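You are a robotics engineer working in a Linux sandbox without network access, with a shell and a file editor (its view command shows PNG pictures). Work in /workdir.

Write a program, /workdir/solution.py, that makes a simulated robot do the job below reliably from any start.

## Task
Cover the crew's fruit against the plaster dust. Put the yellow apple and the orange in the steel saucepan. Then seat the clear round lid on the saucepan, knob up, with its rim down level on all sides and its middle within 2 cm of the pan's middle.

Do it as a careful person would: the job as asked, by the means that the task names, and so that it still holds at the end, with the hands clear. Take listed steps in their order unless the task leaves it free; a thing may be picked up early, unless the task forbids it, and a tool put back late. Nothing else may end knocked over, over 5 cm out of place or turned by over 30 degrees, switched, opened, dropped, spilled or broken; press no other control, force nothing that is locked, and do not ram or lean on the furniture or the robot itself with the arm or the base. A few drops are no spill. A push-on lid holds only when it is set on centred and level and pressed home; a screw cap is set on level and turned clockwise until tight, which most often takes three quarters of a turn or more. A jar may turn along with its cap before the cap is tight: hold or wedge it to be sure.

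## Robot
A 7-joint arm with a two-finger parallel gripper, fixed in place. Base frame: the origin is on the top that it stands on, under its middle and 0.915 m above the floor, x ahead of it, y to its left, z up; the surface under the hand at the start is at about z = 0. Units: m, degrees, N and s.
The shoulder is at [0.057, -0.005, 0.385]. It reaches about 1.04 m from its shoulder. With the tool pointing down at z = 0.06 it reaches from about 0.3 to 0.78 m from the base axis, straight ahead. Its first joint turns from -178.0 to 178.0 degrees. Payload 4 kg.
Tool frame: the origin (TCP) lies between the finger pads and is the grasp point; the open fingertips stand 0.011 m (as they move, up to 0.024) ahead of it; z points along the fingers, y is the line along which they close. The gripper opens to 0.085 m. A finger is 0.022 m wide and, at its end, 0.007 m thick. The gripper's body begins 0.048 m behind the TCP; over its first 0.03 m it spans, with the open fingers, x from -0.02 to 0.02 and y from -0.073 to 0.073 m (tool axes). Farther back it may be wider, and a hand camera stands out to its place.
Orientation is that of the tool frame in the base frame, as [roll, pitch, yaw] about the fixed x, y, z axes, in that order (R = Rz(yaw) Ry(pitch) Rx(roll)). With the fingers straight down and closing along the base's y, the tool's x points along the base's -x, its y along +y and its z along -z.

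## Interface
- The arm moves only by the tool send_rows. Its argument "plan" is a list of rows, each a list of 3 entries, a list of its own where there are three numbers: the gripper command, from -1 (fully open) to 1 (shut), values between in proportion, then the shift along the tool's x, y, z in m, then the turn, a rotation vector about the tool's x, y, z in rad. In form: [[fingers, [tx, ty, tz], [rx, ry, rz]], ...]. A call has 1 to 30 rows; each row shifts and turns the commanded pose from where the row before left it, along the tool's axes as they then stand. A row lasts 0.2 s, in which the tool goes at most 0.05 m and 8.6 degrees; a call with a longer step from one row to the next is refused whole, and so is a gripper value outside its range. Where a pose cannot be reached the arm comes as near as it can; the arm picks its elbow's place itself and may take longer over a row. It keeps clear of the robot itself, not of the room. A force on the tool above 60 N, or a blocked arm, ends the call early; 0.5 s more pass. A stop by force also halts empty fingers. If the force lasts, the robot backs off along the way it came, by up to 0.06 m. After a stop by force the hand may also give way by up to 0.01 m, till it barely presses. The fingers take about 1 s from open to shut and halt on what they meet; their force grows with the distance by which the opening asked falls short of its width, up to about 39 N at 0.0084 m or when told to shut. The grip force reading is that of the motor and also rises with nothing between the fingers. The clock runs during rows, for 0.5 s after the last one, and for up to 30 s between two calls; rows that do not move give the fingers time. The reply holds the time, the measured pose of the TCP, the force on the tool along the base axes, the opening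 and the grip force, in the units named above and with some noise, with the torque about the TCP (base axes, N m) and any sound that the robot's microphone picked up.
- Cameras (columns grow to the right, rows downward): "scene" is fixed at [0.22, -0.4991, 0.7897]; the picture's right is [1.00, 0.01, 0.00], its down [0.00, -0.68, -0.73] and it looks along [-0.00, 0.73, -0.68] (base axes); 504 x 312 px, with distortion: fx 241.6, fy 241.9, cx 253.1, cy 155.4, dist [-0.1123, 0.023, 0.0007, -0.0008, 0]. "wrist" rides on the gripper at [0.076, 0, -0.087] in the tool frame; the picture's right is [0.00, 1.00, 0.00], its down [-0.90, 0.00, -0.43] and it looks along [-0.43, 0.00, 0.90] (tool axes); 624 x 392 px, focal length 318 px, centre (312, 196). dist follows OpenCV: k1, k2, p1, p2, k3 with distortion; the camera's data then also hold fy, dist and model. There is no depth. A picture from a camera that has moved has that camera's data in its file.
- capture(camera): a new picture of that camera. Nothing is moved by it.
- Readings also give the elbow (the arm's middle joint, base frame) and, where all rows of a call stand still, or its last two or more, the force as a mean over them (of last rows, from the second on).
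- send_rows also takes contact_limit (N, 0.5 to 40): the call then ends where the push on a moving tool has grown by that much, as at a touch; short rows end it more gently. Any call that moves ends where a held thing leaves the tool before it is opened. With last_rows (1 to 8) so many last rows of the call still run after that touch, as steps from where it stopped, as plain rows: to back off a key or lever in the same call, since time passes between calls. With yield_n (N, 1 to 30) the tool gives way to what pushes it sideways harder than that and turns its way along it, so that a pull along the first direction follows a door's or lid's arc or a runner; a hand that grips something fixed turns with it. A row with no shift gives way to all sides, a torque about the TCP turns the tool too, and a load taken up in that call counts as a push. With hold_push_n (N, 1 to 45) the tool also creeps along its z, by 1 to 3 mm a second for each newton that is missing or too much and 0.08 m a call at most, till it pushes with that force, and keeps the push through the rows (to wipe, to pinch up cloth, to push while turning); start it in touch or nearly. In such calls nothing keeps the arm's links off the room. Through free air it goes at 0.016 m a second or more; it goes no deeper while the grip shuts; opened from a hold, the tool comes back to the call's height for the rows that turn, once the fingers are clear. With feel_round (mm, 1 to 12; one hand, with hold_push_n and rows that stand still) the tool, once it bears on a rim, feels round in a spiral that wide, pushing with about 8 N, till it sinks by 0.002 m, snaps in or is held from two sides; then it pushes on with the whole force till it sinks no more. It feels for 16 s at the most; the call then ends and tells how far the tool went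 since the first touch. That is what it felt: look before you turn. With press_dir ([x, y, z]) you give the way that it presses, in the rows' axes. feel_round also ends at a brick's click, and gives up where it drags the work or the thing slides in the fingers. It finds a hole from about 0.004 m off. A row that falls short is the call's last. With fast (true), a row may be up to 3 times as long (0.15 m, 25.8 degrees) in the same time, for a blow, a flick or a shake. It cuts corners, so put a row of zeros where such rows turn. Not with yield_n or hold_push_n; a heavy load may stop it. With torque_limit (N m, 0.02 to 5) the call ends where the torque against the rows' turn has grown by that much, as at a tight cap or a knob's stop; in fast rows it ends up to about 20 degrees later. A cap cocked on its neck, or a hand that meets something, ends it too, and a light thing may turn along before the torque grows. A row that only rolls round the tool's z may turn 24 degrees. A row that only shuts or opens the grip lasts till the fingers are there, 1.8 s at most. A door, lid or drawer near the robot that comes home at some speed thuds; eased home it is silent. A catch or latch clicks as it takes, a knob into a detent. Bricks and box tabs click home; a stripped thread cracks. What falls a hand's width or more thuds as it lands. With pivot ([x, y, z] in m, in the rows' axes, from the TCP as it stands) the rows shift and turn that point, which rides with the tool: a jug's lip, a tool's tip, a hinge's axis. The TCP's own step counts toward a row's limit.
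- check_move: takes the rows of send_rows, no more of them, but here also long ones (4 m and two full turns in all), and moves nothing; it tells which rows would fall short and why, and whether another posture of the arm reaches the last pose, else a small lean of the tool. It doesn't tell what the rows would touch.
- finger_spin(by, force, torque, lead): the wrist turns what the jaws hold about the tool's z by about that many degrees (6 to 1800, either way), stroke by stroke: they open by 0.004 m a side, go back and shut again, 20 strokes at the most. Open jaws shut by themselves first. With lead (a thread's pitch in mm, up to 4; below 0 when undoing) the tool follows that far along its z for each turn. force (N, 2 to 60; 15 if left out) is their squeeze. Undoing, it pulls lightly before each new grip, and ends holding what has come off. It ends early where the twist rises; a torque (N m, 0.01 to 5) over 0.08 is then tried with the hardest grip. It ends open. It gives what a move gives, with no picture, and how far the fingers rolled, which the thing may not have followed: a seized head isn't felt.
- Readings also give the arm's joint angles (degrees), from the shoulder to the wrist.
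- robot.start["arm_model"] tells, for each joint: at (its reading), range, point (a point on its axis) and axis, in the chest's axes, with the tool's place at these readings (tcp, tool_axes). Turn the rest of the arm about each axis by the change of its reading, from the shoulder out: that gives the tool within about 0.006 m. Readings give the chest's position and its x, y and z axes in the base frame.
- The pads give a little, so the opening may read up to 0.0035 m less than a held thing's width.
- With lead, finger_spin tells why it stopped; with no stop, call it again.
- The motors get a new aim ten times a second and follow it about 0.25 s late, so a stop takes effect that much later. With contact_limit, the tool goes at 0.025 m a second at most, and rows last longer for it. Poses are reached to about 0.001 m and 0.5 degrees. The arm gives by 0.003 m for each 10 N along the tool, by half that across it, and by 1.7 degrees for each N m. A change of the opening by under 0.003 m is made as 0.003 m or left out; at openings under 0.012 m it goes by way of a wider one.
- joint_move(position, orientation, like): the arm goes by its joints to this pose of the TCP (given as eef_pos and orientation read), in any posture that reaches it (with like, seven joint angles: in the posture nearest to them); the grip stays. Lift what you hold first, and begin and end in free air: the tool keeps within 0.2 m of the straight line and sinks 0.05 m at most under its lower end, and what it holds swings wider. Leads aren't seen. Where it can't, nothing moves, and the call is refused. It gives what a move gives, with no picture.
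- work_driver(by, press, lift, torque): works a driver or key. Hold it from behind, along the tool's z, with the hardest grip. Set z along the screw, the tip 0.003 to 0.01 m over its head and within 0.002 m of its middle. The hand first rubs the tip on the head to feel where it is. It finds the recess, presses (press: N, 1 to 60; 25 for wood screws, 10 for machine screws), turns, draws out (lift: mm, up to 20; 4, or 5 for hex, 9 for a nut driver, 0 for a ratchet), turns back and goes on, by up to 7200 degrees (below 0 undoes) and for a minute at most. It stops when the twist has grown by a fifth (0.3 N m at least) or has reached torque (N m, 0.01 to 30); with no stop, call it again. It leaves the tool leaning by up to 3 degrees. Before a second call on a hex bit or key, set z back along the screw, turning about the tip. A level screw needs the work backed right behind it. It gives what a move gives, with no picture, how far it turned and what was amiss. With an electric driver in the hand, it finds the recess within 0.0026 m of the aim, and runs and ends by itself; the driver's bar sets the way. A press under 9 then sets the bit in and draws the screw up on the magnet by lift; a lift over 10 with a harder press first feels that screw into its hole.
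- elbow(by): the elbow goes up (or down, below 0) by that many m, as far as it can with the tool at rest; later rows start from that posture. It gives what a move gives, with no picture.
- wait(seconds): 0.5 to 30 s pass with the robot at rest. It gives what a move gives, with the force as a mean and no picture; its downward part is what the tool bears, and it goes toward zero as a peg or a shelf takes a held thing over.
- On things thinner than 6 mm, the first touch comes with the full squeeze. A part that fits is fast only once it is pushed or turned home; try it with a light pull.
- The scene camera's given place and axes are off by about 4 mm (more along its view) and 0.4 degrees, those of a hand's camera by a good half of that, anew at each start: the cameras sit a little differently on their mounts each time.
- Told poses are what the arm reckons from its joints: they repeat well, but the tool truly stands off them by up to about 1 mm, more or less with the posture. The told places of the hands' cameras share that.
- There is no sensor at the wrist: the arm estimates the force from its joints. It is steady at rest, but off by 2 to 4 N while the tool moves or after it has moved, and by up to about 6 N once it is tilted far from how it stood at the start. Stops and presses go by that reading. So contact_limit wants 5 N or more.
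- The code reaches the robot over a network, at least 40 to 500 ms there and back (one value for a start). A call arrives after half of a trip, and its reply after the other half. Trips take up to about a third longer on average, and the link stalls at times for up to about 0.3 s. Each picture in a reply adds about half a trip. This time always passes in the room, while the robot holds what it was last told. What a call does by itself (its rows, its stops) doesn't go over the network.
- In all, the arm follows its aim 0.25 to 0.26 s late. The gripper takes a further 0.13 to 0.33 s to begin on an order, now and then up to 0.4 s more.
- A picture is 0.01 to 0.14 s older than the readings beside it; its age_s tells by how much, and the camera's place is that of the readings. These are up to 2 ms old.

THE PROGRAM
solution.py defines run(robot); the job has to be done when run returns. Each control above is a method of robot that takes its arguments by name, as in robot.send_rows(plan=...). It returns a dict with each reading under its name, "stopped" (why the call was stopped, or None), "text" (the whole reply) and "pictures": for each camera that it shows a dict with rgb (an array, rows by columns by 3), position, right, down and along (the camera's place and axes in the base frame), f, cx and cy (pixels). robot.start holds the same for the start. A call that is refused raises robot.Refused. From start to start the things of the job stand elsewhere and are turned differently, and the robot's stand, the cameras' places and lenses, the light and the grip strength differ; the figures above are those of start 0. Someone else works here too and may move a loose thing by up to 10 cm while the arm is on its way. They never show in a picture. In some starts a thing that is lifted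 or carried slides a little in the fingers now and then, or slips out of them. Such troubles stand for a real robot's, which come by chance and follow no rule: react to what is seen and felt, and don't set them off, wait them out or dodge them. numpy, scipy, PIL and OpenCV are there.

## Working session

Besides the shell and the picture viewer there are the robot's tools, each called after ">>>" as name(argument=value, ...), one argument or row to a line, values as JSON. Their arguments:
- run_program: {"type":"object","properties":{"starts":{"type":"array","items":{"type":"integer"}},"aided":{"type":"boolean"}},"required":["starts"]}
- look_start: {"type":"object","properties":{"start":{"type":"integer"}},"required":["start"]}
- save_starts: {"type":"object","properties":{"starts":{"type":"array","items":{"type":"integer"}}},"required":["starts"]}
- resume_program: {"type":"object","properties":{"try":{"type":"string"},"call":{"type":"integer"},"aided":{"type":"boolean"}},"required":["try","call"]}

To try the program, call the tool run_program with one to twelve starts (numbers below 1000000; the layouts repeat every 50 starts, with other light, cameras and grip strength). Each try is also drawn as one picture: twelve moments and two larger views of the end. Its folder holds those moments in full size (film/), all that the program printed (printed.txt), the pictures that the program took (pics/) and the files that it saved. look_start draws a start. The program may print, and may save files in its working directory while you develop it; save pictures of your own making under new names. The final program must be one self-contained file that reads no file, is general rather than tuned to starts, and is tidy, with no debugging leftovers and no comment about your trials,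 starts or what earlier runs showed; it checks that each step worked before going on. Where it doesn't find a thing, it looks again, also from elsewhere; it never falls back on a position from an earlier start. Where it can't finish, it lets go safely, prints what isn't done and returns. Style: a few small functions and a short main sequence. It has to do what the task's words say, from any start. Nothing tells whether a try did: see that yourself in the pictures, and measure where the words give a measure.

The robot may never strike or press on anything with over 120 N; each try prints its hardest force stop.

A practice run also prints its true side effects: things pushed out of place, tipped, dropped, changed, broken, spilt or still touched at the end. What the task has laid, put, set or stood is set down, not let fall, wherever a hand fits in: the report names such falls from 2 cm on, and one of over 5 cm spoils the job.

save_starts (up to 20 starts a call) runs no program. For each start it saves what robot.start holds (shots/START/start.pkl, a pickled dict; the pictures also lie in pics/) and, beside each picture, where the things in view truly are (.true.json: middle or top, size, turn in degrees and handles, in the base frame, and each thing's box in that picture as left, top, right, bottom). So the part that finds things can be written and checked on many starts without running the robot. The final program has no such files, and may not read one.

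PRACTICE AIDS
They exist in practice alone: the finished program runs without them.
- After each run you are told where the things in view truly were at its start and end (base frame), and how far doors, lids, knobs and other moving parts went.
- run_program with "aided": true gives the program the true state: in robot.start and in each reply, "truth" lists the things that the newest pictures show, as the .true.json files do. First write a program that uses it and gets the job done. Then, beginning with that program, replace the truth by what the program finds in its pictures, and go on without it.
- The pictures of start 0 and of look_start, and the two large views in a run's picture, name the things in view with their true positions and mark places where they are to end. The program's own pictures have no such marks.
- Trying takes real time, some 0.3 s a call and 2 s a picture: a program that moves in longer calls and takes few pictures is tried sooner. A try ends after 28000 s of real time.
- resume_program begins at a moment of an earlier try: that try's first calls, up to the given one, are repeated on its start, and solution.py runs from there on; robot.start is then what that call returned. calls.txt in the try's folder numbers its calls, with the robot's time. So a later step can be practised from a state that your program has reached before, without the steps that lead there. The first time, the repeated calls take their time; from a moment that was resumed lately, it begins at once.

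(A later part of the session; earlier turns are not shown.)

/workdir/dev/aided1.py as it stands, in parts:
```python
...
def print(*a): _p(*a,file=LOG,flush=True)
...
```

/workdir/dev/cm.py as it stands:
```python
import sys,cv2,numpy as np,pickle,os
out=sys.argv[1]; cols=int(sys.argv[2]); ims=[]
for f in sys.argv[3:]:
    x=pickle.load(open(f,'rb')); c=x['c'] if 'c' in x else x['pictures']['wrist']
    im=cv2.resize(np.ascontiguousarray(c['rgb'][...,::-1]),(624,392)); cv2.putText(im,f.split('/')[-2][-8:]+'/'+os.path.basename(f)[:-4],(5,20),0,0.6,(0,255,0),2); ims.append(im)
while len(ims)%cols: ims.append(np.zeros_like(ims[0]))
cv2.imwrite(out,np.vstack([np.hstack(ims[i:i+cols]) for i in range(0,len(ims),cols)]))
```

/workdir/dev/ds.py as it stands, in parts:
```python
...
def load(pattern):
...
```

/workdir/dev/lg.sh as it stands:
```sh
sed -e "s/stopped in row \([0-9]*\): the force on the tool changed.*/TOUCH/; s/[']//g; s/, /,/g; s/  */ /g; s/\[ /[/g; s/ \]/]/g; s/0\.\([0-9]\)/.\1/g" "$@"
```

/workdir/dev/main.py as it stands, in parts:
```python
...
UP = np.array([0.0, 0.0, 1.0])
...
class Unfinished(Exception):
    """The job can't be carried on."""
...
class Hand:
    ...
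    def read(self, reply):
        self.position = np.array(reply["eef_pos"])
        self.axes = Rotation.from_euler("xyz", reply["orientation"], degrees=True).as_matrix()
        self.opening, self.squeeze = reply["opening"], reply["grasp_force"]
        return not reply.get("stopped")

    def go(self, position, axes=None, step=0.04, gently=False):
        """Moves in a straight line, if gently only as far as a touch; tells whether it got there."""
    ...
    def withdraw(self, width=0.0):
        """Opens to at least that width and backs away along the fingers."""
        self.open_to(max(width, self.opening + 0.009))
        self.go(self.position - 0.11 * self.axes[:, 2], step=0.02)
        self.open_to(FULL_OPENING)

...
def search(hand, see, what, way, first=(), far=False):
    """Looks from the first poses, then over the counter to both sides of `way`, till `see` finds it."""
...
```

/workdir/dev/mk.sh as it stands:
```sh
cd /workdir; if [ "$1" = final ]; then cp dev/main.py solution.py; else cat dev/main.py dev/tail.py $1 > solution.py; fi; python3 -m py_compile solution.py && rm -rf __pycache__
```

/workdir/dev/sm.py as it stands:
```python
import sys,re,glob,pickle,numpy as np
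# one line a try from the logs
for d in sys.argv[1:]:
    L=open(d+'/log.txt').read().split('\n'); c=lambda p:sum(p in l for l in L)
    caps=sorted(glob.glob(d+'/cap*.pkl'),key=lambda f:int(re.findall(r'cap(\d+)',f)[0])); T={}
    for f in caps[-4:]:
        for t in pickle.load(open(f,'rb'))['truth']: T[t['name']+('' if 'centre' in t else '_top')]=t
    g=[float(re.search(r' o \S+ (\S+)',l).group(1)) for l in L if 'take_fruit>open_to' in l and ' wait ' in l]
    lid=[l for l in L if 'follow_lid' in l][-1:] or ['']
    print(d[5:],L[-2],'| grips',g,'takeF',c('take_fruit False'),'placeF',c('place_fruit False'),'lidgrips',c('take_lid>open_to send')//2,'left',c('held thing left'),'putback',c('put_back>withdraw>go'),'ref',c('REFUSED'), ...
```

```bash
cd /workdir
python3 dev/sm.py runs/012_start* | cut -c1-150; for s in 0 9 11; do echo "== $s"; bash dev/lg.sh runs/012_start$s/log.txt | grep -E "cap |False|None|TOUCH|left|REFUSED|sound|hear" | grep -v "seated False" | cut -c1-130; done
```

```text
012_start0 END 222.3 caps 32 calls 137 cpu 10 | grips [22.3, 15.9] takeF 0 placeF 0 lidgrips 1 left 0 putback 0 ref 0 | c=[ 0.3993 -0.0002  0.1149] ti
012_start10 END 177.8 caps 26 calls 111 cpu 7 | grips [20.1, 35.0] takeF 0 placeF 0 lidgrips 1 left 0 putback 0 ref 0 | c=[ 0.3998 -0.0001  0.1152] ti
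012_start11 END 202.3 caps 30 calls 131 cpu 8 | grips [14.5, 16.8] takeF 0 placeF 0 lidgrips 1 left 0 putback 0 ref 0 | c=[ 0.4006 -0.0006  0.1157] ti
012_start14 END 170.2 caps 26 calls 111 cpu 7 | grips [12.5, 18.9] takeF 0 placeF 0 lidgrips 1 left 0 putback 0 ref 0 | c=[ 0.3998 -0.0007  0.1146] ti
012_start15 END 175.8 caps 26 calls 111 cpu 7 | grips [18.0, 18.0] takeF 0 placeF 0 lidgrips 1 left 0 putback 0 ref 0 | c=[0.401  0.0008 0.1151] tilt 
012_start16 END 253.6 caps 37 calls 162 cpu 10 | grips [13.0, 9.1] takeF 0 placeF 0 lidgrips 2 left 1 putback 1 ref 0 | c=[ 0.4001 -0.0022  0.1157] ti
012_start3 END 270.5 caps 44 calls 193 cpu 12 | grips [23.5, 16.0] takeF 0 placeF 0 lidgrips 3 left 2 putback 2 ref 0 | c=[ 0.4006 -0.0011  0.1154] ti
012_start4 END 173.9 caps 26 calls 111 cpu 7 | grips [19.9, 16.4] takeF 0 placeF 0 lidgrips 1 left 0 putback 0 ref 0 | c=[ 0.401  -0.0005  0.1158] til
012_start5 END 203.2 caps 26 calls 111 cpu 7 | grips [19.3, 23.1] takeF 0 placeF 0 lidgrips 1 left 0 putback 0 ref 0 | c=[ 0.4008 -0.0007  0.1155] til
012_start6 END 280.0 caps 39 calls 168 cpu 11 | grips [17.2, 18.8] takeF 0 placeF 0 lidgrips 2 left 1 putback 1 ref 0 | c=[ 0.3988 -0.0003  0.1151] ti
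012_start8 END 172.7 caps 26 calls 111 cpu 7 | grips [22.8, 12.8] takeF 0 placeF 0 lidgrips 1 left 0 putback 0 ref 0 | c=[ 0.4004 -0.0005  0.1149] til
012_start9 END 219.0 caps 30 calls 131 cpu 8 | grips [21.5, 15.3] takeF 0 placeF 0 lidgrips 1 left 0 putback 0 ref 0 | c=[0.3998 0.0007 0.1152] tilt 0
== 0
 cap 1 ple[.857,.081,.033] pan[.4,.0,.005] nge[.98,.086,.036] lid[.64,.02,.029]
 cap 2 ple[.857,.081,.033] pan[.4,.0,.005] nge[.98,.086,.036] lid[.64,.02,.029]
 cap 3 ple[.857,.081,.033] pan[.4,.0,.005] nge[.98,.086,.036] lid[.64,.02,.029]
 cap 4 ple[.857,.081,.033] pan[.4,.0,.005] nge[.98,.086,.036] lid[.64,.02,.029]
 cap 5 ple[.857,.081,.033] pan[.4,.0,.005] nge[.98,.086,.036] lid[.64,.02,.029]
 cap 6 ple[.857,.081,.033] pan[.4,.0,.005] nge[.98,.086,.036] lid[.64,.02,.029]
 cap 7 ple[.399,-.026,.157] pan[.4,.0,.005] nge[.98,.086,.036] lid[.64,.02,.029]
26 place_fruit>go send [.3989,.0413,.0404] F [.8,-1.1,-.5] o .0715 22.5 [-44 64 -35 122 14 13 99] t 52.2 TOUCH
 cap 8 ple[.399,.04,.038] pan[.4,.0,.005] nge[.98,.086,.036] lid[.64,.02,.029]
 cap 9 ple[.399,.04,.038] pan[.4,.0,.005] nge[.98,.086,.036] lid[.64,.02,.029]
 cap 10 ple[.399,.04,.038] pan[.4,.0,.005] nge[.98,.086,.036] lid[.64,.02,.029]
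 cap 11 ple[.399,.04,.038] pan[.4,.0,.005] nge[.98,.086,.036] lid[.64,.02,.029]
 cap 12 ple[.399,.04,.038] pan[.4,.0,.005] nge[.98,.086,.036] lid[.64,.02,.029]
 cap 13 ple[.399,.04,.038] pan[.4,.0,.005] nge[.401,.024,.159]16 lid[.64,.02,.029]
55 place_fruit>go send [.3987,-.0391,.042] F [1.7,-2.0,1.0] o .0704 14.3 [56 72 55 124 -62 28 -52] t 98.6 TOUCH
 cap 14 ple[.399,.04,.038] pan[.4,.0,.005] nge[.4,-.043,.042]24 lid[.64,.02,.029]
 cap 15 ple[.399,.04,.038] pan[.4,.0,.005] nge[.4,-.043,.042]24 lid[.64,.02,.029]
 cap 16 ple[.399,.04,.038] pan[.4,.0,.005] nge[.4,-.043,.042]24 lid[.64,.02,.029]
 cap 17 ple[.399,.04,.038] pan[.4,.0,.005] nge[.4,-.043,.042]24 lid[.6,.054,.029]
 cap 18 ple[.399,.04,.038] pan[.4,.0,.005] nge[.4,-.043,.042]24 lid[.6,.054,.029]
 cap 19 ple[.399,.04,.038] pan[.4,.0,.005] nge[.4,-.043,.042]24 lid[.6,.054,.029]
 = see_lid None [.07,.07,.05]
 = see_lid None [.13,.1,.05]
 cap 20 ple[.399,.04,.038] pan[.4,.0,.005] nge[.4,-.043,.042]24 lid[.6,.054,.029]
 cap 21 ple[.399,.04,.038] pan[.4,.0,.005] nge[.4,-.043,.042]24 lid[.6,.054,.029]
 cap 22 ple[.399,.04,.038] pan[.4,.0,.005] nge[.4,-.043,.042]24 lid[.6,.054,.029]
 cap 23 ple[.399,.04,.038] pan[.4,.0,.005] nge[.4,-.043,.042]24 lid[.6,.054,.029]
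 cap 24 ple[.399,.04,.038] pan[.4,.0,.005] nge[.4,-.043,.042]24 lid[.6,.054,.029]
 cap 25 ple[.399,.04,.038] pan[.4,.0,.005] nge[.4,-.043,.042]24 lid[.599,.054,.033]
 cap 26 ple[.399,.04,.038] pan[.4,.0,.005] nge[.4,-.043,.042]24 lid[.598,.11,.06]
 cap 27 ple[.399,.04,.038] pan[.4,.0,.005] nge[.4,-.043,.042]24 lid[.598,.109,.151]
 cap 28 ple[.399,.04,.038] pan[.4,.0,.005] nge[.4,-.043,.042]24 lid[.4,-.001,.151]
 cap 29 ple[.399,.04,.038] pan[.4,.0,.005] nge[.4,-.043,.042]24 lid[.401,-.001,.133]
122 seat_lid>move_lid>go send [.3995,.002,.1447] F [.9,-2.8,.0] o .0407 37.7 [39 39 20 124 30 30 46] t 206.2 TOUCH
 cap 30 ple[.399,.04,.038] pan[.4,.0,.005] nge[.4,-.043,.042]24 lid[.4,-.001,.116]
 cap 31 ple[.399,.04,.038] pan[.4,.0,.005] nge[.4,-.043,.042]24 lid[.4,-.001,.115]
 cap 32 ple[.399,.04,.038] pan[.4,.0,.005] nge[.4,-.043,.042]24 lid[.4,-.001,.115]
== 9
 cap 1 ple[.809,-.035,.033] pan[.4,.0,.005] nge[1.006,-.015,.036] lid[.64,.02,.029]
 cap 2 ple[.809,-.035,.033] pan[.4,.0,.005] nge[1.006,-.015,.036] lid[.64,.02,.029]
 cap 3 ple[.809,-.035,.033] pan[.4,.0,.005] nge[1.006,-.015,.036] lid[.64,.02,.029]
 cap 4 ple[.809,-.035,.033] pan[.4,.0,.005] nge[1.006,-.015,.036] lid[.64,.02,.029]
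 cap 5 ple[.809,-.035,.033] pan[.4,.0,.005] nge[1.006,-.015,.036] lid[.64,.02,.029]
 cap 6 ple[.809,-.035,.033] pan[.4,.0,.005] nge[1.006,-.015,.036] lid[.64,.02,.029]
 cap 7 ple[.401,-.026,.156] pan[.4,.0,.005] nge[1.006,-.015,.036] lid[.64,.02,.029]
26 place_fruit>go send [.3982,.0418,.0409] F [-1.5,-.1,-.8] o .0729 2.9 [-43 63 -34 122 12 13 101] t 54.2 TOUCH
 cap 8 ple[.399,.04,.038] pan[.4,.0,.005] nge[1.006,-.015,.036] lid[.64,.02,.029]
 cap 9 ple[.399,.04,.038] pan[.4,.0,.005] nge[1.006,-.015,.036] lid[.64,.02,.029]
 cap 10 ple[.399,.04,.038] pan[.4,.0,.005] nge[1.006,-.015,.036] lid[.64,.02,.029]
 cap 11 ple[.399,.04,.038] pan[.4,.0,.005] nge[1.006,-.015,.036] lid[.64,.02,.029]
 cap 12 ple[.399,.04,.038] pan[.4,.0,.005] nge[1.006,-.015,.036] lid[.64,.02,.029]
 cap 13 ple[.399,.04,.038] pan[.4,.0,.005] nge[.398,.025,.153]28 lid[.64,.02,.029]
55 place_fruit>go send [.4007,-.0382,.0437] F [-1.2,-2.3,-3.4] o .0707 14.2 [61 79 65 124 -73 38 -41] t 107.2 TOUCH
 cap 14 ple[.399,.04,.038] pan[.4,.0,.005] nge[.404,-.042,.043]38 lid[.64,.02,.029]
 cap 15 ple[.399,.04,.038] pan[.4,.0,.005] nge[.404,-.042,.043]38 lid[.64,.02,.029]
 cap 16 ple[.399,.04,.038] pan[.4,.0,.005] nge[.404,-.042,.043]38 lid[.64,.02,.029]
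 cap 17 ple[.399,.04,.038] pan[.4,.0,.005] nge[.404,-.042,.043]38 lid[.579,.026,.029]
 = follow_lid None [.11]
 cap 18 ple[.399,.04,.038] pan[.4,.0,.005] nge[.404,-.042,.043]38 lid[.579,.026,.029]
 cap 19 ple[.399,.04,.038] pan[.4,.0,.005] nge[.404,-.042,.043]38 lid[.579,.026,.029]
 cap 20 ple[.399,.04,.038] pan[.4,.0,.005] nge[.404,-.042,.043]38 lid[.579,.026,.029]
 cap 21 ple[.399,.04,.038] pan[.4,.0,.005] nge[.404,-.042,.043]38 lid[.579,.026,.029]
 cap 22 ple[.399,.04,.038] pan[.4,.0,.005] nge[.404,-.042,.043]38 lid[.579,.026,.029]
 cap 23 ple[.399,.04,.038] pan[.4,.0,.005] nge[.404,-.042,.043]38 lid[.578,.025,.033]
 cap 24 ple[.399,.04,.038] pan[.4,.0,.005] nge[.404,-.042,.043]38 lid[.579,.11,.06]
 cap 25 ple[.399,.04,.038] pan[.4,.0,.005] nge[.404,-.042,.043]38 lid[.578,.109,.151]
 cap 26 ple[.399,.04,.038] pan[.4,.0,.005] nge[.404,-.042,.043]38 lid[.399,.001,.151]
 cap 27 ple[.399,.04,.038] pan[.4,.0,.005] nge[.404,-.042,.043]38 lid[.401,-.001,.133]
116 seat_lid>move_lid>go send [.3999,.0033,.1445] F [-1.2,-1.3,-4.5] o .0408 3.4 [36 39 17 123 31 33 43] t 20.7 TOUCH
 cap 28 ple[.399,.04,.038] pan[.4,.0,.005] nge[.404,-.042,.043]38 lid[.4,.0,.115]
 cap 29 ple[.399,.04,.038] pan[.4,.0,.005] nge[.404,-.042,.043]38 lid[.401,.0,.115]
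 cap 30 ple[.399,.04,.038] pan[.4,.0,.005] nge[.404,-.042,.043]38 lid[.4,.0,.115]
== 11
 cap 1 ple[.994,.107,.033] pan[.4,.0,.005] nge[.984,-.039,.036] lid[.64,.02,.029]
 cap 2 ple[.994,.107,.033] pan[.4,.0,.005] nge[.984,-.039,.036] lid[.64,.02,.029]
 cap 3 ple[.994,.107,.033] pan[.4,.0,.005] nge[.984,-.039,.036] lid[.64,.02,.029]
 cap 4 ple[.994,.107,.033] pan[.4,.0,.005] nge[.984,-.039,.036] lid[.64,.02,.029]
 cap 5 ple[.994,.107,.033] pan[.4,.0,.005] nge[.984,-.039,.036] lid[.64,.02,.029]
 cap 6 ple[.994,.107,.033] pan[.4,.0,.005] nge[.984,-.039,.036] lid[.64,.02,.029]
 cap 7 ple[.994,.107,.033] pan[.4,.0,.005] nge[.401,-.026,.161]16 lid[.64,.02,.029]
26 place_fruit>go send [.4007,.0375,.0442] F [1.3,.5,-.9] o .0695 13.4 [-45 63 -36 121 19 14 93] t 53.9 TOUCH
 cap 8 ple[.994,.107,.033] pan[.4,.0,.005] nge[.401,.044,.042]26 lid[.64,.02,.029]
 cap 9 ple[.994,.107,.033] pan[.4,.0,.005] nge[.401,.044,.042]26 lid[.64,.02,.029]
 cap 10 ple[.994,.107,.033] pan[.4,.0,.005] nge[.401,.044,.042]26 lid[.64,.02,.029]
 cap 11 ple[.994,.107,.033] pan[.4,.0,.005] nge[.401,.044,.042]26 lid[.64,.02,.029]
 cap 12 ple[.994,.107,.033] pan[.4,.0,.005] nge[.401,.044,.042]26 lid[.64,.02,.029]
 cap 13 ple[.401,.03,.151]18 pan[.4,.0,.005] nge[.401,.044,.042]26 lid[.64,.02,.029]
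55 place_fruit>go send [.3979,-.0378,.054] F [.2,-1.4,.8] o .0716 15.6 [60 74 62 123 -64 36 -52] t 10.9 TOUCH
 cap 14 ple[.395,-.032,.043]17 pan[.4,.0,.005] nge[.403,.044,.042]24 lid[.64,.02,.029]
 cap 15 ple[.395,-.032,.043]17 pan[.4,.0,.005] nge[.403,.044,.042]24 lid[.64,.02,.029]
 cap 16 ple[.395,-.032,.043]17 pan[.4,.0,.005] nge[.403,.044,.042]24 lid[.64,.02,.029]
 cap 17 ple[.395,-.032,.043]17 pan[.4,.0,.005] nge[.403,.044,.042]24 lid[.585,.043,.029]
 = follow_lid None [.09]
 cap 18 ple[.395,-.032,.043]17 pan[.4,.0,.005] nge[.403,.044,.042]24 lid[.585,.043,.029]
 cap 19 ple[.395,-.032,.043]17 pan[.4,.0,.005] nge[.403,.044,.042]24 lid[.585,.043,.029]
 cap 20 ple[.395,-.032,.043]17 pan[.4,.0,.005] nge[.403,.044,.042]24 lid[.585,.043,.029]
 cap 21 ple[.395,-.032,.043]17 pan[.4,.0,.005] nge[.403,.044,.042]24 lid[.585,.043,.029]
 cap 22 ple[.395,-.032,.043]17 pan[.4,.0,.005] nge[.403,.044,.042]24 lid[.585,.043,.029]
 cap 23 ple[.395,-.032,.043]17 pan[.4,.0,.005] nge[.403,.044,.042]24 lid[.584,.043,.033]
 cap 24 ple[.395,-.032,.043]17 pan[.4,.0,.005] nge[.403,.044,.042]24 lid[.582,.109,.061]
 cap 25 ple[.395,-.032,.043]17 pan[.4,.0,.005] nge[.403,.044,.042]24 lid[.583,.109,.151]
 cap 26 ple[.395,-.032,.043]17 pan[.4,.0,.005] nge[.403,.044,.042]24 lid[.4,-.001,.151]
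 cap 27 ple[.395,-.032,.043]17 pan[.4,.0,.005] nge[.403,.044,.042]24 lid[.4,-.002,.134]
116 seat_lid>move_lid>go send [.3997,.0007,.1481] F [1.3,-.1,-1.4] o .0408 27.6 [35 38 16 124 32 32 44] t 186.0 TOUCH
 cap 28 ple[.395,-.032,.043]17 pan[.4,.0,.005] nge[.403,.044,.042]24 lid[.4,-.002,.118]1
 cap 29 ple[.395,-.032,.043]17 pan[.4,.0,.005] nge[.403,.044,.042]24 lid[.4,-.001,.117]1
 cap 30 ple[.395,-.032,.043]17 pan[.4,.0,.005] nge[.403,.044,.042]24 lid[.4,-.001,.116]
```

```bash
cd /workdir && sed -i 's|s/0\\\.\\(\[0-9\]\\)/.\\1/g|s/\\b0\\.\\([0-9]\\)/.\\1/g|' dev/lg.sh; cat dev/lg.sh; for s in 3; do echo "== $s"; bash dev/lg.sh runs/012_start$s/log.txt | sed -n '/take_lid>open_to send.* o .04/,$p' | grep -vE " wait |seated False" | sed -e 's/ple\[.*nge[^ ]* //' -e 's/\[[-0-9]* [-0-9]* [-0-9]* [-0-9]* [-0-9]* [-0-9]* [-0-9]*\] //' | cut -c1-160; done
```

```text
sed -e "s/stopped in row \([0-9]*\): the force on the tool changed.*/TOUCH/; s/[']//g; s/, /,/g; s/  */ /g; s/\[ /[/g; s/ \]/]/g; s/\b0\.\([0-9]\)/.\1/g" "$@"
== 3
79 take_lid>open_to send [.6391,.023,.0583] F [.0,1.7,6.9] o .0407 37.3 t 137.6 
81 lift_lid>move_lid>go send [.6385,.0206,.0592] F [.6,.6,-4.5] o .0407 37.2 t 139.4 
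 cap 19 lid[.64,.018,.031]
 = follow_lid Lid c=[.6396 .0182 .0308] tilt .2 [.21]
84 lift_lid>move_lid>go send [.6372,.1076,.0877] F [-2.2,-.9,-2.4] o .0019 1.0 t 142.1 stopped in row 5: the held thing left the tool; the commanded pose is 
 cap 20 lid[.639,.052,.029]
87 lift_lid>put_back>withdraw>open_to send [.6373,.1079,.0887] F [-1.9,-1.3,-2.6] o .064 .0 t 145.8 
89 lift_lid>put_back>withdraw>go send [.6343,.1606,.1857] F [.3,-1.5,-2.1] o .064 .1 t 148.6 
90 lift_lid>put_back>withdraw>open_to send [.6348,.16,.1858] F [.1,-1.3,-2.0] o .0851 .1 t 149.9 
92 survey_pan>search>look_from>go send [.6348,.1603,.3007] F [.7,-.4,-.4] o .0851 .0 t 152.4 
93 survey_pan>search>look_from join [.3977,-.0298,.3002] F [1.1,2.6,-.6] o .0851 .0 t 156.2 
 cap 21 lid[.639,.052,.029]
 = see_pan_centre [.3988 .0014 0.] [.33,.12,.1,.09]
 = see_pan Pan [.3988 .0014 0.] -.5
 = see_fruit ([.4017 .041 .04],[.3944 -.0385 .04])
96 find_lid>search>look_from join [.6335,.1281,.2999] F [-.6,-.5,.9] o .0851 .0 t 160.5 
 cap 22 lid[.639,.052,.029]
 = see_lid Lid c=[.6375 .0542 .029] tilt .0 [.36,.1,.04]
 = choose ([.6373 .0565 .0574],yaw 95 tilt -28)
99 take_lid>open_to send [.6333,.1276,.3003] F [-.7,-.5,.9] o .064 .1 t 163.2 
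101 take_lid>go send [.6323,.1098,.1588] F [-.4,-1.1,.6] o .064 .1 t 165.9 
 cap 23 lid[.639,.052,.029]
 = follow_lid Lid c=[.6379 .0535 .0292] tilt .8 [.29]
104 take_lid>go send [.6355,.0811,.106] F [-.1,-2.0,-1.6] o .064 .2 t 168.4 
 cap 24 lid[.639,.052,.029]
 = follow_lid Lid c=[.6382 .0532 .0286] tilt .3 [.27]
107 take_lid>go send [.6377,.0558,.0571] F [1.7,-.3,-1.1] o .064 .1 t 172.7 
 cap 25 lid[.639,.052,.029]
 = follow_lid Lid c=[.6383 .0529 .0286] tilt .2 [.2]
110 take_lid>open_to send [.6378,.0561,.0582] F [1.4,.6,1.2] o .0403 38.4 t 175.6 
112 lift_lid>move_lid>go send [.637,.0561,.0597] F [.6,.0,-5.0] o .0403 38.4 t 177.4 
 cap 26 lid[.639,.052,.032]
 = follow_lid Lid c=[.6377 .0529 .0309] tilt .4 [.18]
115 lift_lid>move_lid>go send [.6374,.1122,.0899] F [.0,-2.3,-.9] o .0063 1.1 t 180.4 stopped in row 4: the held thing left the tool; the commanded pose is 
 cap 27 lid[.638,.103,.029]
118 lift_lid>put_back>withdraw>open_to send [.6374,.1121,.0897] F [.0,-2.2,-.9] o .064 .1 t 183.3 
120 lift_lid>put_back>withdraw>go send [.6322,.1635,.1875] F [1.0,-1.5,-2.2] o .064 .1 t 186.1 
121 lift_lid>put_back>withdraw>open_to send [.6322,.1632,.1862] F [1.0,-1.6,-2.5] o .0847 .0 t 187.4 
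123 survey_pan>search>look_from>go send [.6326,.1634,.3007] F [-.5,-.7,-1.2] o .0847 .0 t 189.6 
124 survey_pan>search>look_from join [.3989,-.0286,.3002] F [.7,2.4,-2.2] o .0847 .2 t 193.4 
 cap 28 lid[.638,.103,.029]
 = see_pan_centre [.3989 .0014 0.] [.33,.16,.11,.1]
 = see_pan Pan [.3989 .0014 0.] .0
 = see_fruit ([.4016 .0411 .04],[.3942 -.0386 .04])
127 find_lid>search>look_from join [.6335,.1317,.2996] F [.4,-.9,-.1] o .0847 .1 t 197.8 
 cap 29 lid[.638,.103,.029]
 = see_lid Lid c=[.6369 .1037 .029] tilt .0 [.41,.1,.04]
 = choose ([.6365 .106 .0574],yaw 100 tilt -28)
130 take_lid>open_to send [.6334,.1314,.3] F [.4,-.7,-.2] o .064 .1 t 200.4 
132 take_lid>go send [.6276,.1596,.159] F [1.7,-2.6,.5] o .064 .0 t 203.1 
 cap 30 lid[.638,.103,.029]
 = follow_lid Lid c=[.6375 .1037 .0293] tilt .1 [.32]
135 take_lid>go send [.6324,.1306,.1069] F [-1.0,.2,.1] o .064 .0 t 205.4 
 cap 31 lid[.608,.01,.029]
 = follow_lid None [.1]
138 take_lid>withdraw>open_to send [.6322,.1308,.106] F [-.9,-.1,-.5] o .0729 .1 t 207.9 
140 take_lid>withdraw>go send [.6234,.1821,.2038] F [-.2,-1.8,-.9] o .0729 .0 t 210.8 
141 take_lid>withdraw>open_to send [.6231,.1815,.2032] F [-.4,-2.0,-.8] o .0847 .1 t 212.1 
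143 survey_pan>search>look_from>go send [.6227,.1816,.2999] F [.5,.1,-2.9] o .0847 .1 t 214.3 
144 survey_pan>search>look_from join [.3985,-.0287,.2996] F [.7,3.0,-.2] o .0847 .0 t 218.1 
 cap 32 lid[.608,.01,.029]
 = see_pan_centre [.3986 .0013 0.] [.34,.34,.1,.06]
 = see_pan Pan [.3986 .0013 0.] -.5
 = see_fruit ([.4015 .0409 .04],[.394 -.0388 .04])
147 find_lid>search>look_from join [.6283,.1504,.2997] F [-1.2,-.5,-.6] o .0847 .1 t 222.5 
 cap 33 lid[.608,.01,.029]
 = see_lid Lid c=[.6069 .0127 .029] tilt .0 [.35,.13,.1]
 = choose ([.6069 .015 .0574],yaw 91 tilt -28)
150 take_lid>open_to send [.6281,.1499,.2999] F [-1.0,-.5,-1.0] o .064 .0 t 225.5 
152 take_lid>go send [.6051,.0695,.1595] F [-.3,-.5,-.5] o .064 .0 t 228.1 
 cap 34 lid[.608,.01,.029]
 = follow_lid Lid c=[.6069 .0112 .0294] tilt .6 [.31]
155 take_lid>go send [.6063,.0393,.1063] F [1.1,-.9,-1.0] o .064 .1 t 230.5 
 cap 35 lid[.608,.01,.029]
 = follow_lid Lid c=[.607 .0106 .029] tilt .2 [.3]
158 take_lid>go send [.6066,.0124,.0577] F [1.0,-1.0,-.1] o .064 .0 t 234.9 
 cap 36 lid[.608,.01,.029]
 = follow_lid Lid c=[.6072 .0102 .0285] tilt .2 [.21]
161 take_lid>open_to send [.6073,.0122,.0584] F [.4,1.8,2.1] o .0407 36.9 t 238.4 
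163 lift_lid>move_lid>go send [.6068,.0129,.0615] F [1.6,-1.0,-3.7] o .0407 36.9 t 240.2 
 cap 37 lid[.608,.009,.033]
 = follow_lid Lid c=[.6068 .0098 .0327] tilt .1 [.2]
166 lift_lid>move_lid>go send [.6064,.1123,.0883] F [.2,-3.2,-4.6] o .0407 37.3 t 243.3 
 cap 38 lid[.607,.109,.06]
 = follow_lid Lid c=[.6066 .1088 .0588] tilt .4 [.21]
169 lift_lid>move_lid>go send [.6067,.113,.1814] F [.0,-.7,-2.1] o .0407 36.9 t 246.2 
 cap 39 lid[.608,.11,.152]
 = follow_lid Lid c=[.6068 .1105 .1515] tilt .4 [.17]
172 seat_lid>move_lid>go send [.3986,.0039,.1809] F [1.3,.3,-4.6] o .0407 37.1 t 249.8 
 cap 40 lid[.4,.001,.151]
 = follow_lid Lid c=[.3993 .0012 .15] tilt .5 [.18]
 = see_pan_centre [.3996 -.0008 0.] [.2,.2,.12,.11,.1]
175 seat_lid>move_lid>go send [.3995,.0016,.1635] F [.7,-1.3,-3.7] o .0407 37.0 t 252.2 
 cap 41 lid[.401,-.001,.134]
 = follow_lid Lid c=[.3997 -.0006 .1332] tilt .9 [.19]
 = see_pan_centre [.3998 -.0005 0.] [.16,.16,.1,.09,.08]
178 seat_lid>move_lid>go send [.4001,.0013,.1459] F [.7,.5,-4.7] o .0407 36.9 t 255.6 TOUCH
 cap 42 lid[.401,-.001,.116]
 = follow_lid Lid c=[.4 -.0011 .1155] tilt 1.0 [.2]
181 seat_lid>move_lid>go send [.4005,.0016,.1459] F [.4,-1.0,3.2] o .0407 37.3 t 257.8 
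 cap 43 lid[.401,-.001,.116]
 = follow_lid Lid c=[.4002 -.001 .1156] tilt 1.1 [.2]
184 seat_lid>open_to send [.4005,.0016,.1461] F [.3,-.2,-.9] o .0644 .0 t 261.0 
 cap 44 lid[.401,-.001,.116]
 = follow_lid Lid c=[.4006 -.0011 .1154] tilt .4 [.21]
188 seat_lid>withdraw>open_to send [.4004,.0016,.146] F [.3,-.3,-.9] o .0736 .1 t 264.5 
190 seat_lid>withdraw>go send [.4009,.0526,.2418] F [1.0,-1.3,-.5] o .0736 .0 t 267.3 
191 seat_lid>withdraw>open_to send [.4013,.0516,.2417] F [1.3,-1.4,-.6] o .0851 .0 t 268.5 
 = seated True
193 go send [.4014,.0519,.3006] F [-1.3,-1.6,-1.0] o .0851 .0 t 270.5 
END 270.5 caps 44 calls 193 cpu 12
```

```bash
cd /workdir && for s in 6 16; do echo "== $s"; bash dev/lg.sh runs/012_start$s/log.txt | sed -n '/take_lid>open_to send.* o .04/,$p' | grep -E "cap |left|TOUCH|None|put_back|see_lid" | grep -v " wait " | sed -e 's/ple\[.*nge[^ ]* //' -e 's/\[[-0-9]* [-0-9]* [-0-9]* [-0-9]* [-0-9]* [-0-9]* [-0-9]*\] //' | cut -c1-150 | head -24; done
```

```text
== 6
 cap 24 lid[.707,-.051,.033]
 cap 25 lid[.725,-.084,.06]
110 lift_lid>move_lid>go send [.725,-.0873,.182] F [.9,-1.2,.6] o .0021 1.4 t 194.8 stopped in row 5: the held thing left the tool; the commanded pose
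 cap 26 lid[.722,-.08,.029]
113 lift_lid>put_back>withdraw>open_to send [.7246,-.0873,.1817] F [.9,-2.2,-1.3] o .0645 .0 t 198.2 
115 lift_lid>put_back>withdraw>go send [.7206,-.1372,.28] F [1.4,-1.5,-1.8] o .0645 .1 t 201.3 
116 lift_lid>put_back>withdraw>open_to send [.7207,-.1368,.2799] F [1.0,-2.0,-1.7] o .0852 .1 t 202.6 
 cap 27 lid[.722,-.08,.029]
 cap 28 lid[.722,-.08,.029]
 = see_lid Lid c=[.7205 -.079 .029] tilt .0 [.39,.13,.12]
 cap 29 lid[.722,-.08,.029]
 cap 30 lid[.722,-.08,.029]
 cap 31 lid[.722,-.08,.029]
 cap 32 lid[.722,-.081,.033]
 cap 33 lid[.733,-.079,.06]
 cap 34 lid[.732,-.078,.147]2
 cap 35 lid[.4,-.001,.152]1
 cap 36 lid[.399,-.002,.133]1
153 seat_lid>move_lid>go send [.4001,.0023,.1489] F [.1,.8,-5.4] o .0405 30.8 t 261.3 TOUCH
 cap 37 lid[.4,-.001,.115]
 cap 38 lid[.399,-.001,.115]
 cap 39 lid[.399,-.001,.115]
== 16
 cap 19 lid[.64,.019,.033]
84 lift_lid>move_lid>go send [.6392,.113,.0881] F [.2,-.7,.3] o .0301 .0 t 151.4 stopped in row 5: the held thing left the tool; the commanded pose is
 cap 20 lid[.639,.085,.029]
87 lift_lid>put_back>withdraw>open_to send [.6392,.113,.0879] F [.1,-.7,.3] o .064 .0 t 154.7 
89 lift_lid>put_back>withdraw>go send [.6379,.1631,.1844] F [1.2,.1,.7] o .064 .0 t 158.4 
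90 lift_lid>put_back>withdraw>open_to send [.6378,.1632,.1844] F [1.2,.2,.7] o .0851 .0 t 159.7 
 cap 21 lid[.639,.085,.029]
 cap 22 lid[.639,.085,.029]
 = see_lid Lid c=[.6384 .0843 .029] tilt .0 [.41,.14,.11]
 cap 23 lid[.639,.085,.029]
 cap 24 lid[.597,.0,.029]
 = follow_lid None [.11]
 cap 25 lid[.597,.0,.029]
 cap 26 lid[.597,.0,.029]
 = see_lid Lid c=[.5974 .0001 .029] tilt .0 [.31,.13,.11]
 cap 27 lid[.597,.0,.029]
 cap 28 lid[.597,.0,.029]
 cap 29 lid[.597,.0,.029]
 cap 30 lid[.597,-.001,.033]
 cap 31 lid[.597,.109,.061]
 cap 32 lid[.596,.109,.147]1
 cap 33 lid[.399,-.001,.147]3
 cap 34 lid[.4,-.003,.133]
147 seat_lid>move_lid>go send [.3998,.0004,.1532] F [-.1,-.9,-3.3] o .0403 20.8 t 236.4 TOUCH
```

```bash
cd /workdir && python3 - <<'E'
import glob,re
for d in sorted(glob.glob('runs/01[12]_*')):
    L=open(d+'/log.txt').read().split('\n'); out=[]
    last=None
    for i,l in enumerate(L):
        if l.startswith('  cap'): last=l
        if 'take_fruit>open_to' in l:
            p=eval(re.search(r'(\[[^\]]*\]) F',l).group(1)); a=eval(re.search(r'ple(\[[^\]]*\])',last).group(1))
            o,g=re.search(r' o (\S+) (\S+)',l).groups()
            out.append(('A' if abs(p[0]-a[0])+abs(p[1]-a[1])<.03 else 'O')+(' %s/%s'%(o[3:],g)))
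    lid=[re.search(r' o (\S+) (\S+)',l).group(2) for l in L if re.search(r'take_lid>open_to wait',l)]
    print(d[5:],out,lid[:1])
E
ls runs | head -30; grep -il "broke\|sound\|crack" runs/00*/printed.txt runs/00*/log.txt 2>/dev/null | head
```

```text
011_start1 ['O 709/12.4', 'O 709/11.7', 'A 735/19.0', 'A 735/18.6'] ['30.3']
011_start13 ['A 736/32.5', 'A 736/32.7', 'O 708/17.2', 'O 708/16.8'] ['36.5']
011_start2 ['O 716/14.0', 'O 716/15.3', 'A 725/19.4', 'A 725/19.5'] ['24.2']
011_start20 ['O 712/10.7', 'O 712/11.4', 'A 736/15.3', 'A 736/15.1'] ['25.5']
011_start5 ['O 707/18.5', 'O 707/18.4', 'A 733/24.1', 'A 733/23.4'] []
011_start7 ['A 737/22.0', 'A 737/21.7', 'O 708/15.1', 'O 708/14.5'] ['31.8']
012_start0 ['A 715/22.2', 'A 715/22.3', 'O 708/15.2', 'O 708/15.9'] ['38.3']
012_start10 ['O 708/20.4', 'O 708/20.1', 'A 72/35.4', 'A 72/35.0'] ['37.8']
012_start11 ['O 704/14.3', 'O 704/14.5', 'A 716/16.7', 'A 721/16.8'] ['27.1']
012_start14 ['O 721/12.3', 'O 721/12.5', 'A 737/19.5', 'A 737/18.9'] ['21.9']
012_start15 ['O 717/17.6', 'O 717/18.0', 'A 717/17.6', 'A 717/18.0'] ['30.2']
012_start16 ['A 731/12.9', 'A 731/13.0', 'O 703/8.4', 'O 703/9.1'] ['20.9']
012_start3 ['A 736/23.0', 'A 736/23.5', 'O 71/15.3', 'O 71/16.0'] ['37.7']
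012_start4 ['A 719/20.5', 'A 719/19.9', 'O 708/16.6', 'O 708/16.4'] ['35.6']
012_start5 ['O 707/18.8', 'O 707/19.3', 'A 73/23.8', 'A 73/23.1'] ['38.1']
012_start6 ['O 717/17.8', 'O 717/17.2', 'A 717/18.3', 'A 717/18.8'] ['29.8']
012_start8 ['A 723/22.4', 'A 723/22.8', 'O 707/12.8', 'O 707/12.8'] ['23.7']
012_start9 ['A 729/21.0', 'A 729/21.5', 'O 713/15.1', 'O 713/15.3'] ['30.9']
002_start1
004_start0
005_start0
006_start0
007_start1
007_start11
007_start12
007_start13
007_start16
007_start2
007_start3
007_start4
007_start5
007_start6
007_start7
007_start9
008_start13
008_start2
008_start5
008_start7
009_start1
009_start5
010_start1
010_start12
011_start1
011_start13
011_start2
011_start20
011_start5
011_start7
```

```bash
cd /workdir && cat > dev/x_grip.py <<'E'

FRUIT_GRIP_WIDTHS = (0.0645,)
def place_fruit(hand, pan, inside):
    print('grip', hand.opening, hand.squeeze)
    p = hand.position
    hand.go(p + 0.02 * UP); hand.go(p - 0.005 * UP, gently=True); print('grip', hand.opening, hand.squeeze); hand.withdraw()
    raise Unfinished('grip test')
E
bash dev/mk.sh dev/x_grip.py
```

```text
(no output)
```

>>> run_program(
  starts=[10],
  aided=true,
)

```text
start 10: the program ran to its end; ended at 52 s after 28 calls; force stops 0; side effects: none; picture: runs/013_start10/film.png
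truly, at the start (base frame, m): apple middle [0.985, 0.053, 0.033], turned 158.0 degrees; saucepan top [0.4, 0.0, 0.005], turned 0.0 degrees; orange middle [0.84, 0.109, 0.036], turned -8.0 degrees; saucepan lid middle [0.64, 0.02, 0.029], turned 180.0 degrees; saucepan middle [0.483, 0.0, 0.049], turned 0.0 degrees
truly, at the end (base frame, m): apple middle [0.985, 0.053, 0.033], turned 158.0 degrees; saucepan top [0.4, 0.0, 0.005], turned 0.0 degrees; orange middle [0.841, 0.11, 0.036], turned -8.0 degrees; saucepan lid middle [0.64, 0.02, 0.029], turned 180.0 degrees; monoxide alarm test button middle [0.74, -0.182, 0.039], slid to -0.0 (shut 0.0, open 0.003); smoke alarm test button middle [0.9, -0.182, 0.039], slid to -0.0 (shut 0.0, open 0.003); monoxide alarm middle [0.74, -0.21, 0.018], turned 180.0 degrees; battery tester button middle [0.6, -0.16, 0.027], slid to -0.0 (shut 0.0, open 0.003); smoke alarm middle [0.9, -0.21, 0.018], turned 180.0 degrees; nine-volt battery middle [0.9, -0.244, 0.038], turned 180.0 degrees
truly, parts that move: cordless driver chuck turns from 0 (shut) to 360 (open) degrees: -0 at the start, -0 to -0 on the way, -0 at the end; cordless driver direction switch slides from 0 (shut) to 12 (open) mm: 0 at the start, 0 to 0 on the way, 0 at the end; cordless drill direction switch slides from 0 (shut) to 12 (open) mm: 0 at the start, 0 to 0 on the way, 0 at the end; battery tester button slides from 0 (shut) to 3 (open) mm: -0 at the start, -0 to -0 on the way, -0 at the end; cordless driver trigger slides from 0 (shut) to 7 (open) mm: -0 at the start, -0 to -0 on the way, -0 at the end; monoxide alarm test button slides from 0 (shut) to 3 (open) mm: -0 at the start, -0 to -0 on the way, -0 at the end; smoke alarm test button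 slides from 0 (shut) to 3 (open) mm: -0 at the start, -0 to -0 on the way, -0 at the end
grip 0.0703 24.4
grip 0.0703 23.8
Not done: the fruit are not both in the saucepan and the lid is not on it (grip test).
```

```bash
cd /workdir && sed -i 's/(0.0645,)/(0.063,)/' dev/x_grip.py && bash dev/mk.sh dev/x_grip.py
```

```text
(no output)
```

>>> run_program(
  starts=[10,5],
  aided=true,
)

```text
start 10: the program ran to its end; ended at 50 s after 28 calls; force stops 0; side effects: none; picture: runs/014_start10/film.png
truly, at the start (base frame, m): apple middle [0.985, 0.053, 0.033], turned 158.0 degrees; saucepan top [0.4, 0.0, 0.005], turned 0.0 degrees; orange middle [0.84, 0.109, 0.036], turned -8.0 degrees; saucepan lid middle [0.64, 0.02, 0.029], turned 180.0 degrees; saucepan middle [0.483, 0.0, 0.049], turned 0.0 degrees
truly, at the end (base frame, m): apple middle [0.985, 0.053, 0.033], turned 158.0 degrees; saucepan top [0.4, 0.0, 0.005], turned 0.0 degrees; orange middle [0.843, 0.109, 0.036], turned -8.0 degrees; saucepan lid middle [0.64, 0.02, 0.029], turned 180.0 degrees; monoxide alarm test button middle [0.74, -0.182, 0.039], slid to -0.0 (shut 0.0, open 0.003); smoke alarm test button middle [0.9, -0.182, 0.039], slid to -0.0 (shut 0.0, open 0.003); monoxide alarm middle [0.74, -0.21, 0.018], turned 180.0 degrees; battery tester button middle [0.6, -0.16, 0.027], slid to -0.0 (shut 0.0, open 0.003); smoke alarm middle [0.9, -0.21, 0.018], turned 180.0 degrees; nine-volt battery middle [0.9, -0.244, 0.038], turned 180.0 degrees
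truly, parts that move: cordless driver chuck turns from 0 (shut) to 360 (open) degrees: -0 at the start, -0 to -0 on the way, -0 at the end; cordless driver direction switch slides from 0 (shut) to 12 (open) mm: 0 at the start, 0 to 0 on the way, 0 at the end; cordless drill direction switch slides from 0 (shut) to 12 (open) mm: 0 at the start, 0 to 0 on the way, 0 at the end; battery tester button slides from 0 (shut) to 3 (open) mm: -0 at the start, -0 to -0 on the way, -0 at the end; cordless driver trigger slides from 0 (shut) to 7 (open) mm: -0 at the start, -0 to -0 on the way, -0 at the end; monoxide alarm test button slides from 0 (shut) to 3 (open) mm: -0 at the start, -0 to -0 on the way, -0 at the end; smoke alarm test button slides from 0 (shut) to 3 (open) mm: -0 at the start, -0 to -0 on the way, -0 at the end
grip 0.0697 34.1
grip 0.0697 33.9
Not done: the fruit are not both in the saucepan and the lid is not on it (grip test).

start 5: the program ran to its end; ended at 57 s after 28 calls; force stops 0; side effects: none; picture: runs/014_start5/film.png
truly, at the start (base frame, m): apple middle [0.966, 0.103, 0.033], turned 21.0 degrees; saucepan top [0.4, 0.0, 0.005], turned 0.0 degrees; orange middle [0.94, -0.073, 0.036], turned 28.0 degrees; saucepan lid middle [0.64, 0.02, 0.029], turned 180.0 degrees; saucepan middle [0.483, 0.0, 0.049], turned 0.0 degrees
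truly, at the end (base frame, m): apple middle [0.966, 0.103, 0.033], turned 21.0 degrees; saucepan top [0.4, 0.0, 0.005], turned 0.0 degrees; orange middle [0.943, -0.075, 0.036], turned 28.0 degrees; saucepan lid middle [0.64, 0.02, 0.029], turned 180.0 degrees; smoke alarm test button middle [0.9, -0.182, 0.039], slid to -0.0 (shut 0.0, open 0.003); smoke alarm middle [0.9, -0.21, 0.018], turned 180.0 degrees; nine-volt battery middle [0.9, -0.244, 0.038], turned 180.0 degrees; monoxide alarm test button middle [0.74, -0.182, 0.039], slid to -0.0 (shut 0.0, open 0.003); monoxide alarm middle [0.74, -0.21, 0.018], turned 180.0 degrees; paint brush middle [0.882, -0.339, 0.007], turned -174.0 degrees; battery tester middle [0.6, -0.2, 0.014], turned 180.0 degrees; cordless driver chuck middle [0.496, -0.23, 0.19], turned to -0.0 degrees (shut 0.0, open 360.0); work light head middle [0.921, -0.459, 0.115], turned to 0.0 degrees (shut 0.0, open 60.0); stir stick middle [0.66, -0.315, 0.004], turned -176.0 degrees
truly, parts that move: cordless driver chuck turns from 0 (shut) to 360 (open) degrees: -0 at the start, -0 to -0 on the way, -0 at the end; cordless driver direction switch slides from 0 (shut) to 12 (open) mm: 0 at the start, 0 to 0 on the way, 0 at the end; battery tester button slides from 0 (shut) to 3 (open) mm: -0 at the start, -0 to -0 on the way, -0 at the end; cordless driver trigger slides from 0 (shut) to 7 (open) mm: -0 at the start, -0 to -0 on the way, -0 at the end; monoxide alarm test button slides from 0 (shut) to 3 (open) mm: -0 at the start, -0 to -0 on the way, -0 at the end; smoke alarm test button slides from 0 (shut) to 3 (open) mm: -0 at the start, -0 to -0 on the way, -0 at the end; work light head turns from 0 (shut) to 60 (open) degrees: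 0 at the start, 0 to 0 on the way, 0 at the end
grip 0.0701 21.8
grip 0.0694 22.0
Not done: the fruit are not both in the saucepan and the lid is not on it (grip test).
```

```bash
cd /workdir
python3 - <<'E'
import pickle,json,glob
x=pickle.load(open('runs/012_start16/cap27.pkl','rb'))
for t in x['truth']: print({k:v for k,v in t.items() if k not in('box',)})
E
bash dev/lg.sh runs/012_start16/log.txt | sed -n '/cap 26/,/cap 31/p' | grep -v " wait " | sed -e 's/ple\[.*nge[^ ]* //' | cut -c1-130; python3 dev/cm.py dev/v.png 2 runs/012_start16/cap2[6-9].pkl runs/012_start16/cap3[01].pkl
```

```text
{'name': 'apple', 'centre': [0.4, 0.037, 0.038], 'size': [0.075, 0.075, 0.065], 'yaw': 76.0, 'tilt': 0, 'foot_top_z': [0.005, 0.07]}
{'name': 'saucepan', 'top': [0.4, 0.0, 0.005], 'size': [0.122, 0.122], 'yaw': 0.0}
{'name': 'orange', 'centre': [0.396, -0.04, 0.043], 'size': [0.074, 0.076, 0.072], 'yaw': -179.0, 'tilt': 25, 'foot_top_z': [-0.007, 0.093]}
{'name': 'saucepan lid', 'centre': [0.597, 0.0, 0.029], 'size': [0.18, 0.18, 0.058], 'yaw': -179.0, 'tilt': 0, 'foot_top_z': [0.0, 0.058], 'handles': [[0.597, 0.0, 0.052]]}
{'name': 'saucepan', 'centre': [0.483, 0.0, 0.049], 'size': [0.344, 0.178, 0.097], 'yaw': 0.0, 'tilt': 0, 'foot_top_z': [0.0, 0.097], 'handles': [[0.593, 0.0, 0.085]]}
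{'name': 'nine-volt battery', 'centre': [0.515, -0.15, 0.023], 'size': [0.026, 0.017, 0.046], 'yaw': -90.0, 'tilt': 0, 'foot_top_z': [0.0, 0.046]}
{'name': 'battery tester', 'centre': [0.6, -0.2, 0.014], 'size': [0.065, 0.115, 0.027], 'yaw': 180.0, 'tilt': 0, 'foot_top_z': [0.0, 0.027]}
{'name': 'monoxide alarm test button', 'centre': [0.74, -0.182, 0.039], 'handles': [[0.74, -0.182, 0.041]], 'moves': 'slides', 'axis': [0.0, 0.0, -1.0], 'now': -0.0, 'shut_open': [0.0, 0.003]}
{'name': 'nine-volt battery', 'centre': [0.515, -0.205, 0.023], 'size': [0.026, 0.017, 0.046], 'yaw': -90.0, 'tilt': 0, 'foot_top_z': [0.0, 0.046]}
{'name': 'cordless driver chuck', 'centre': [0.496, -0.23, 0.19], 'moves': 'turns', 'axis': [1.0, 0.0, 0.0], 'pivot': [0.5, -0.23, 0.19], 'now': -0.0, 'shut_open': [0.0, 360.0]}
{'name': 'monoxide alarm', 'centre': [0.74, -0.21, 0.018], 'size': [0.132, 0.132, 0.036], 'yaw': 180.0, 'tilt': 0, 'foot_top_z': [0.0, 0.036]}
{'name': 'cordless driver trigger', 'centre': [0.43, -0.23, 0.142], 'handles': [[0.437, -0.23, 0.142]], 'moves': 'slides', 'axis': [-1.0, 0.0, 0.0], 'now': -0.0, 'shut_open': [0.0, 0.007]}
{'name': 'cordless driver', 'centre': [0.409, -0.23, 0.131], 'size': [0.058, 0.138, 0.172], 'yaw': -90.0, 'tilt': 180, 'foot_top_z': [0.046, 0.217], 'handles': [[0.4, -0.23, 0.11]]}
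{'name': 'nine-volt battery', 'centre': [0.515, -0.26, 0.023], 'size': [0.026, 0.017, 0.046], 'yaw': -90.0, 'tilt': 0, 'foot_top_z': [0.0, 0.046]}
{'name': 'battery pack', 'centre': [0.414, -0.23, 0.023], 'size': [0.066, 0.098, 0.045], 'yaw': -90.0, 'tilt': 180, 'foot_top_z': [0.0, 0.045]}
{'name': 'cordless driver direction switch', 'centre': [0.388, -0.23, 0.222], 'handles': [[0.388, -0.23, 0.224]], 'moves': 'slides', 'axis': [-1.0, 0.0, 0.0], 'now': 0.0, 'shut_open': [0.0, 0.012]}
 cap 26 lid[.597,.0,.029]
 = see_lid Lid c=[.5974 .0001 .029] tilt .0 [.31,.13,.11]
 = choose ([.5974 .0037 .0565],yaw 90 tilt -46)
119 take_lid>open_to send [.6311,.1324,.3] F [-.6,-1.7,.1] o .064 .0 [6 43 -9 64 1 74 88] t 202.7 
121 take_lid>go send [.5971,.087,.1372] F [.6,-1.1,.3] o .064 .1 [37 66 15 66 27 75 49] t 206.0 
 cap 27 lid[.597,.0,.029]
 = follow_lid Lid c=[.5968 .0013 .03] tilt .3 [.31]
 = seated False
124 take_lid>go send [.5972,.0446,.096] F [-.3,-.7,1.0] o .064 .0 [34 68 16 71 29 67 47] t 208.7 
 cap 28 lid[.597,.0,.029]
 = follow_lid Lid c=[.5967 .0008 .0292] tilt .6 [.29]
 = seated False
127 take_lid>go send [.5969,.0039,.0554] F [.1,.2,.5] o .064 .1 [31 72 16 73 30 61 46] t 213.4 
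 cap 29 lid[.597,.0,.029]
 = follow_lid Lid c=[.5967 .0002 .0287] tilt .5 [.19]
 = seated False
130 take_lid>open_to send [.5972,.0053,.0569] F [.5,1.4,3.5] o .0409 21.9 [31 71 16 73 30 61 46] t 217.0 
132 lift_lid>move_lid>go send [.596,.0039,.059] F [-.5,.6,-4.2] o .0409 20.8 [31 71 16 74 30 61 46] t 219.0 
 cap 30 lid[.597,-.001,.033]
 = follow_lid Lid c=[.5972 -.0004 .0324] tilt .3 [.21]
135 lift_lid>move_lid>go send [.5965,.1144,.0879] F [.0,-.8,-2.3] o .0409 20.8 [38 72 14 60 25 76 47] t 222.6 
 cap 31 lid[.597,.109,.061]
```

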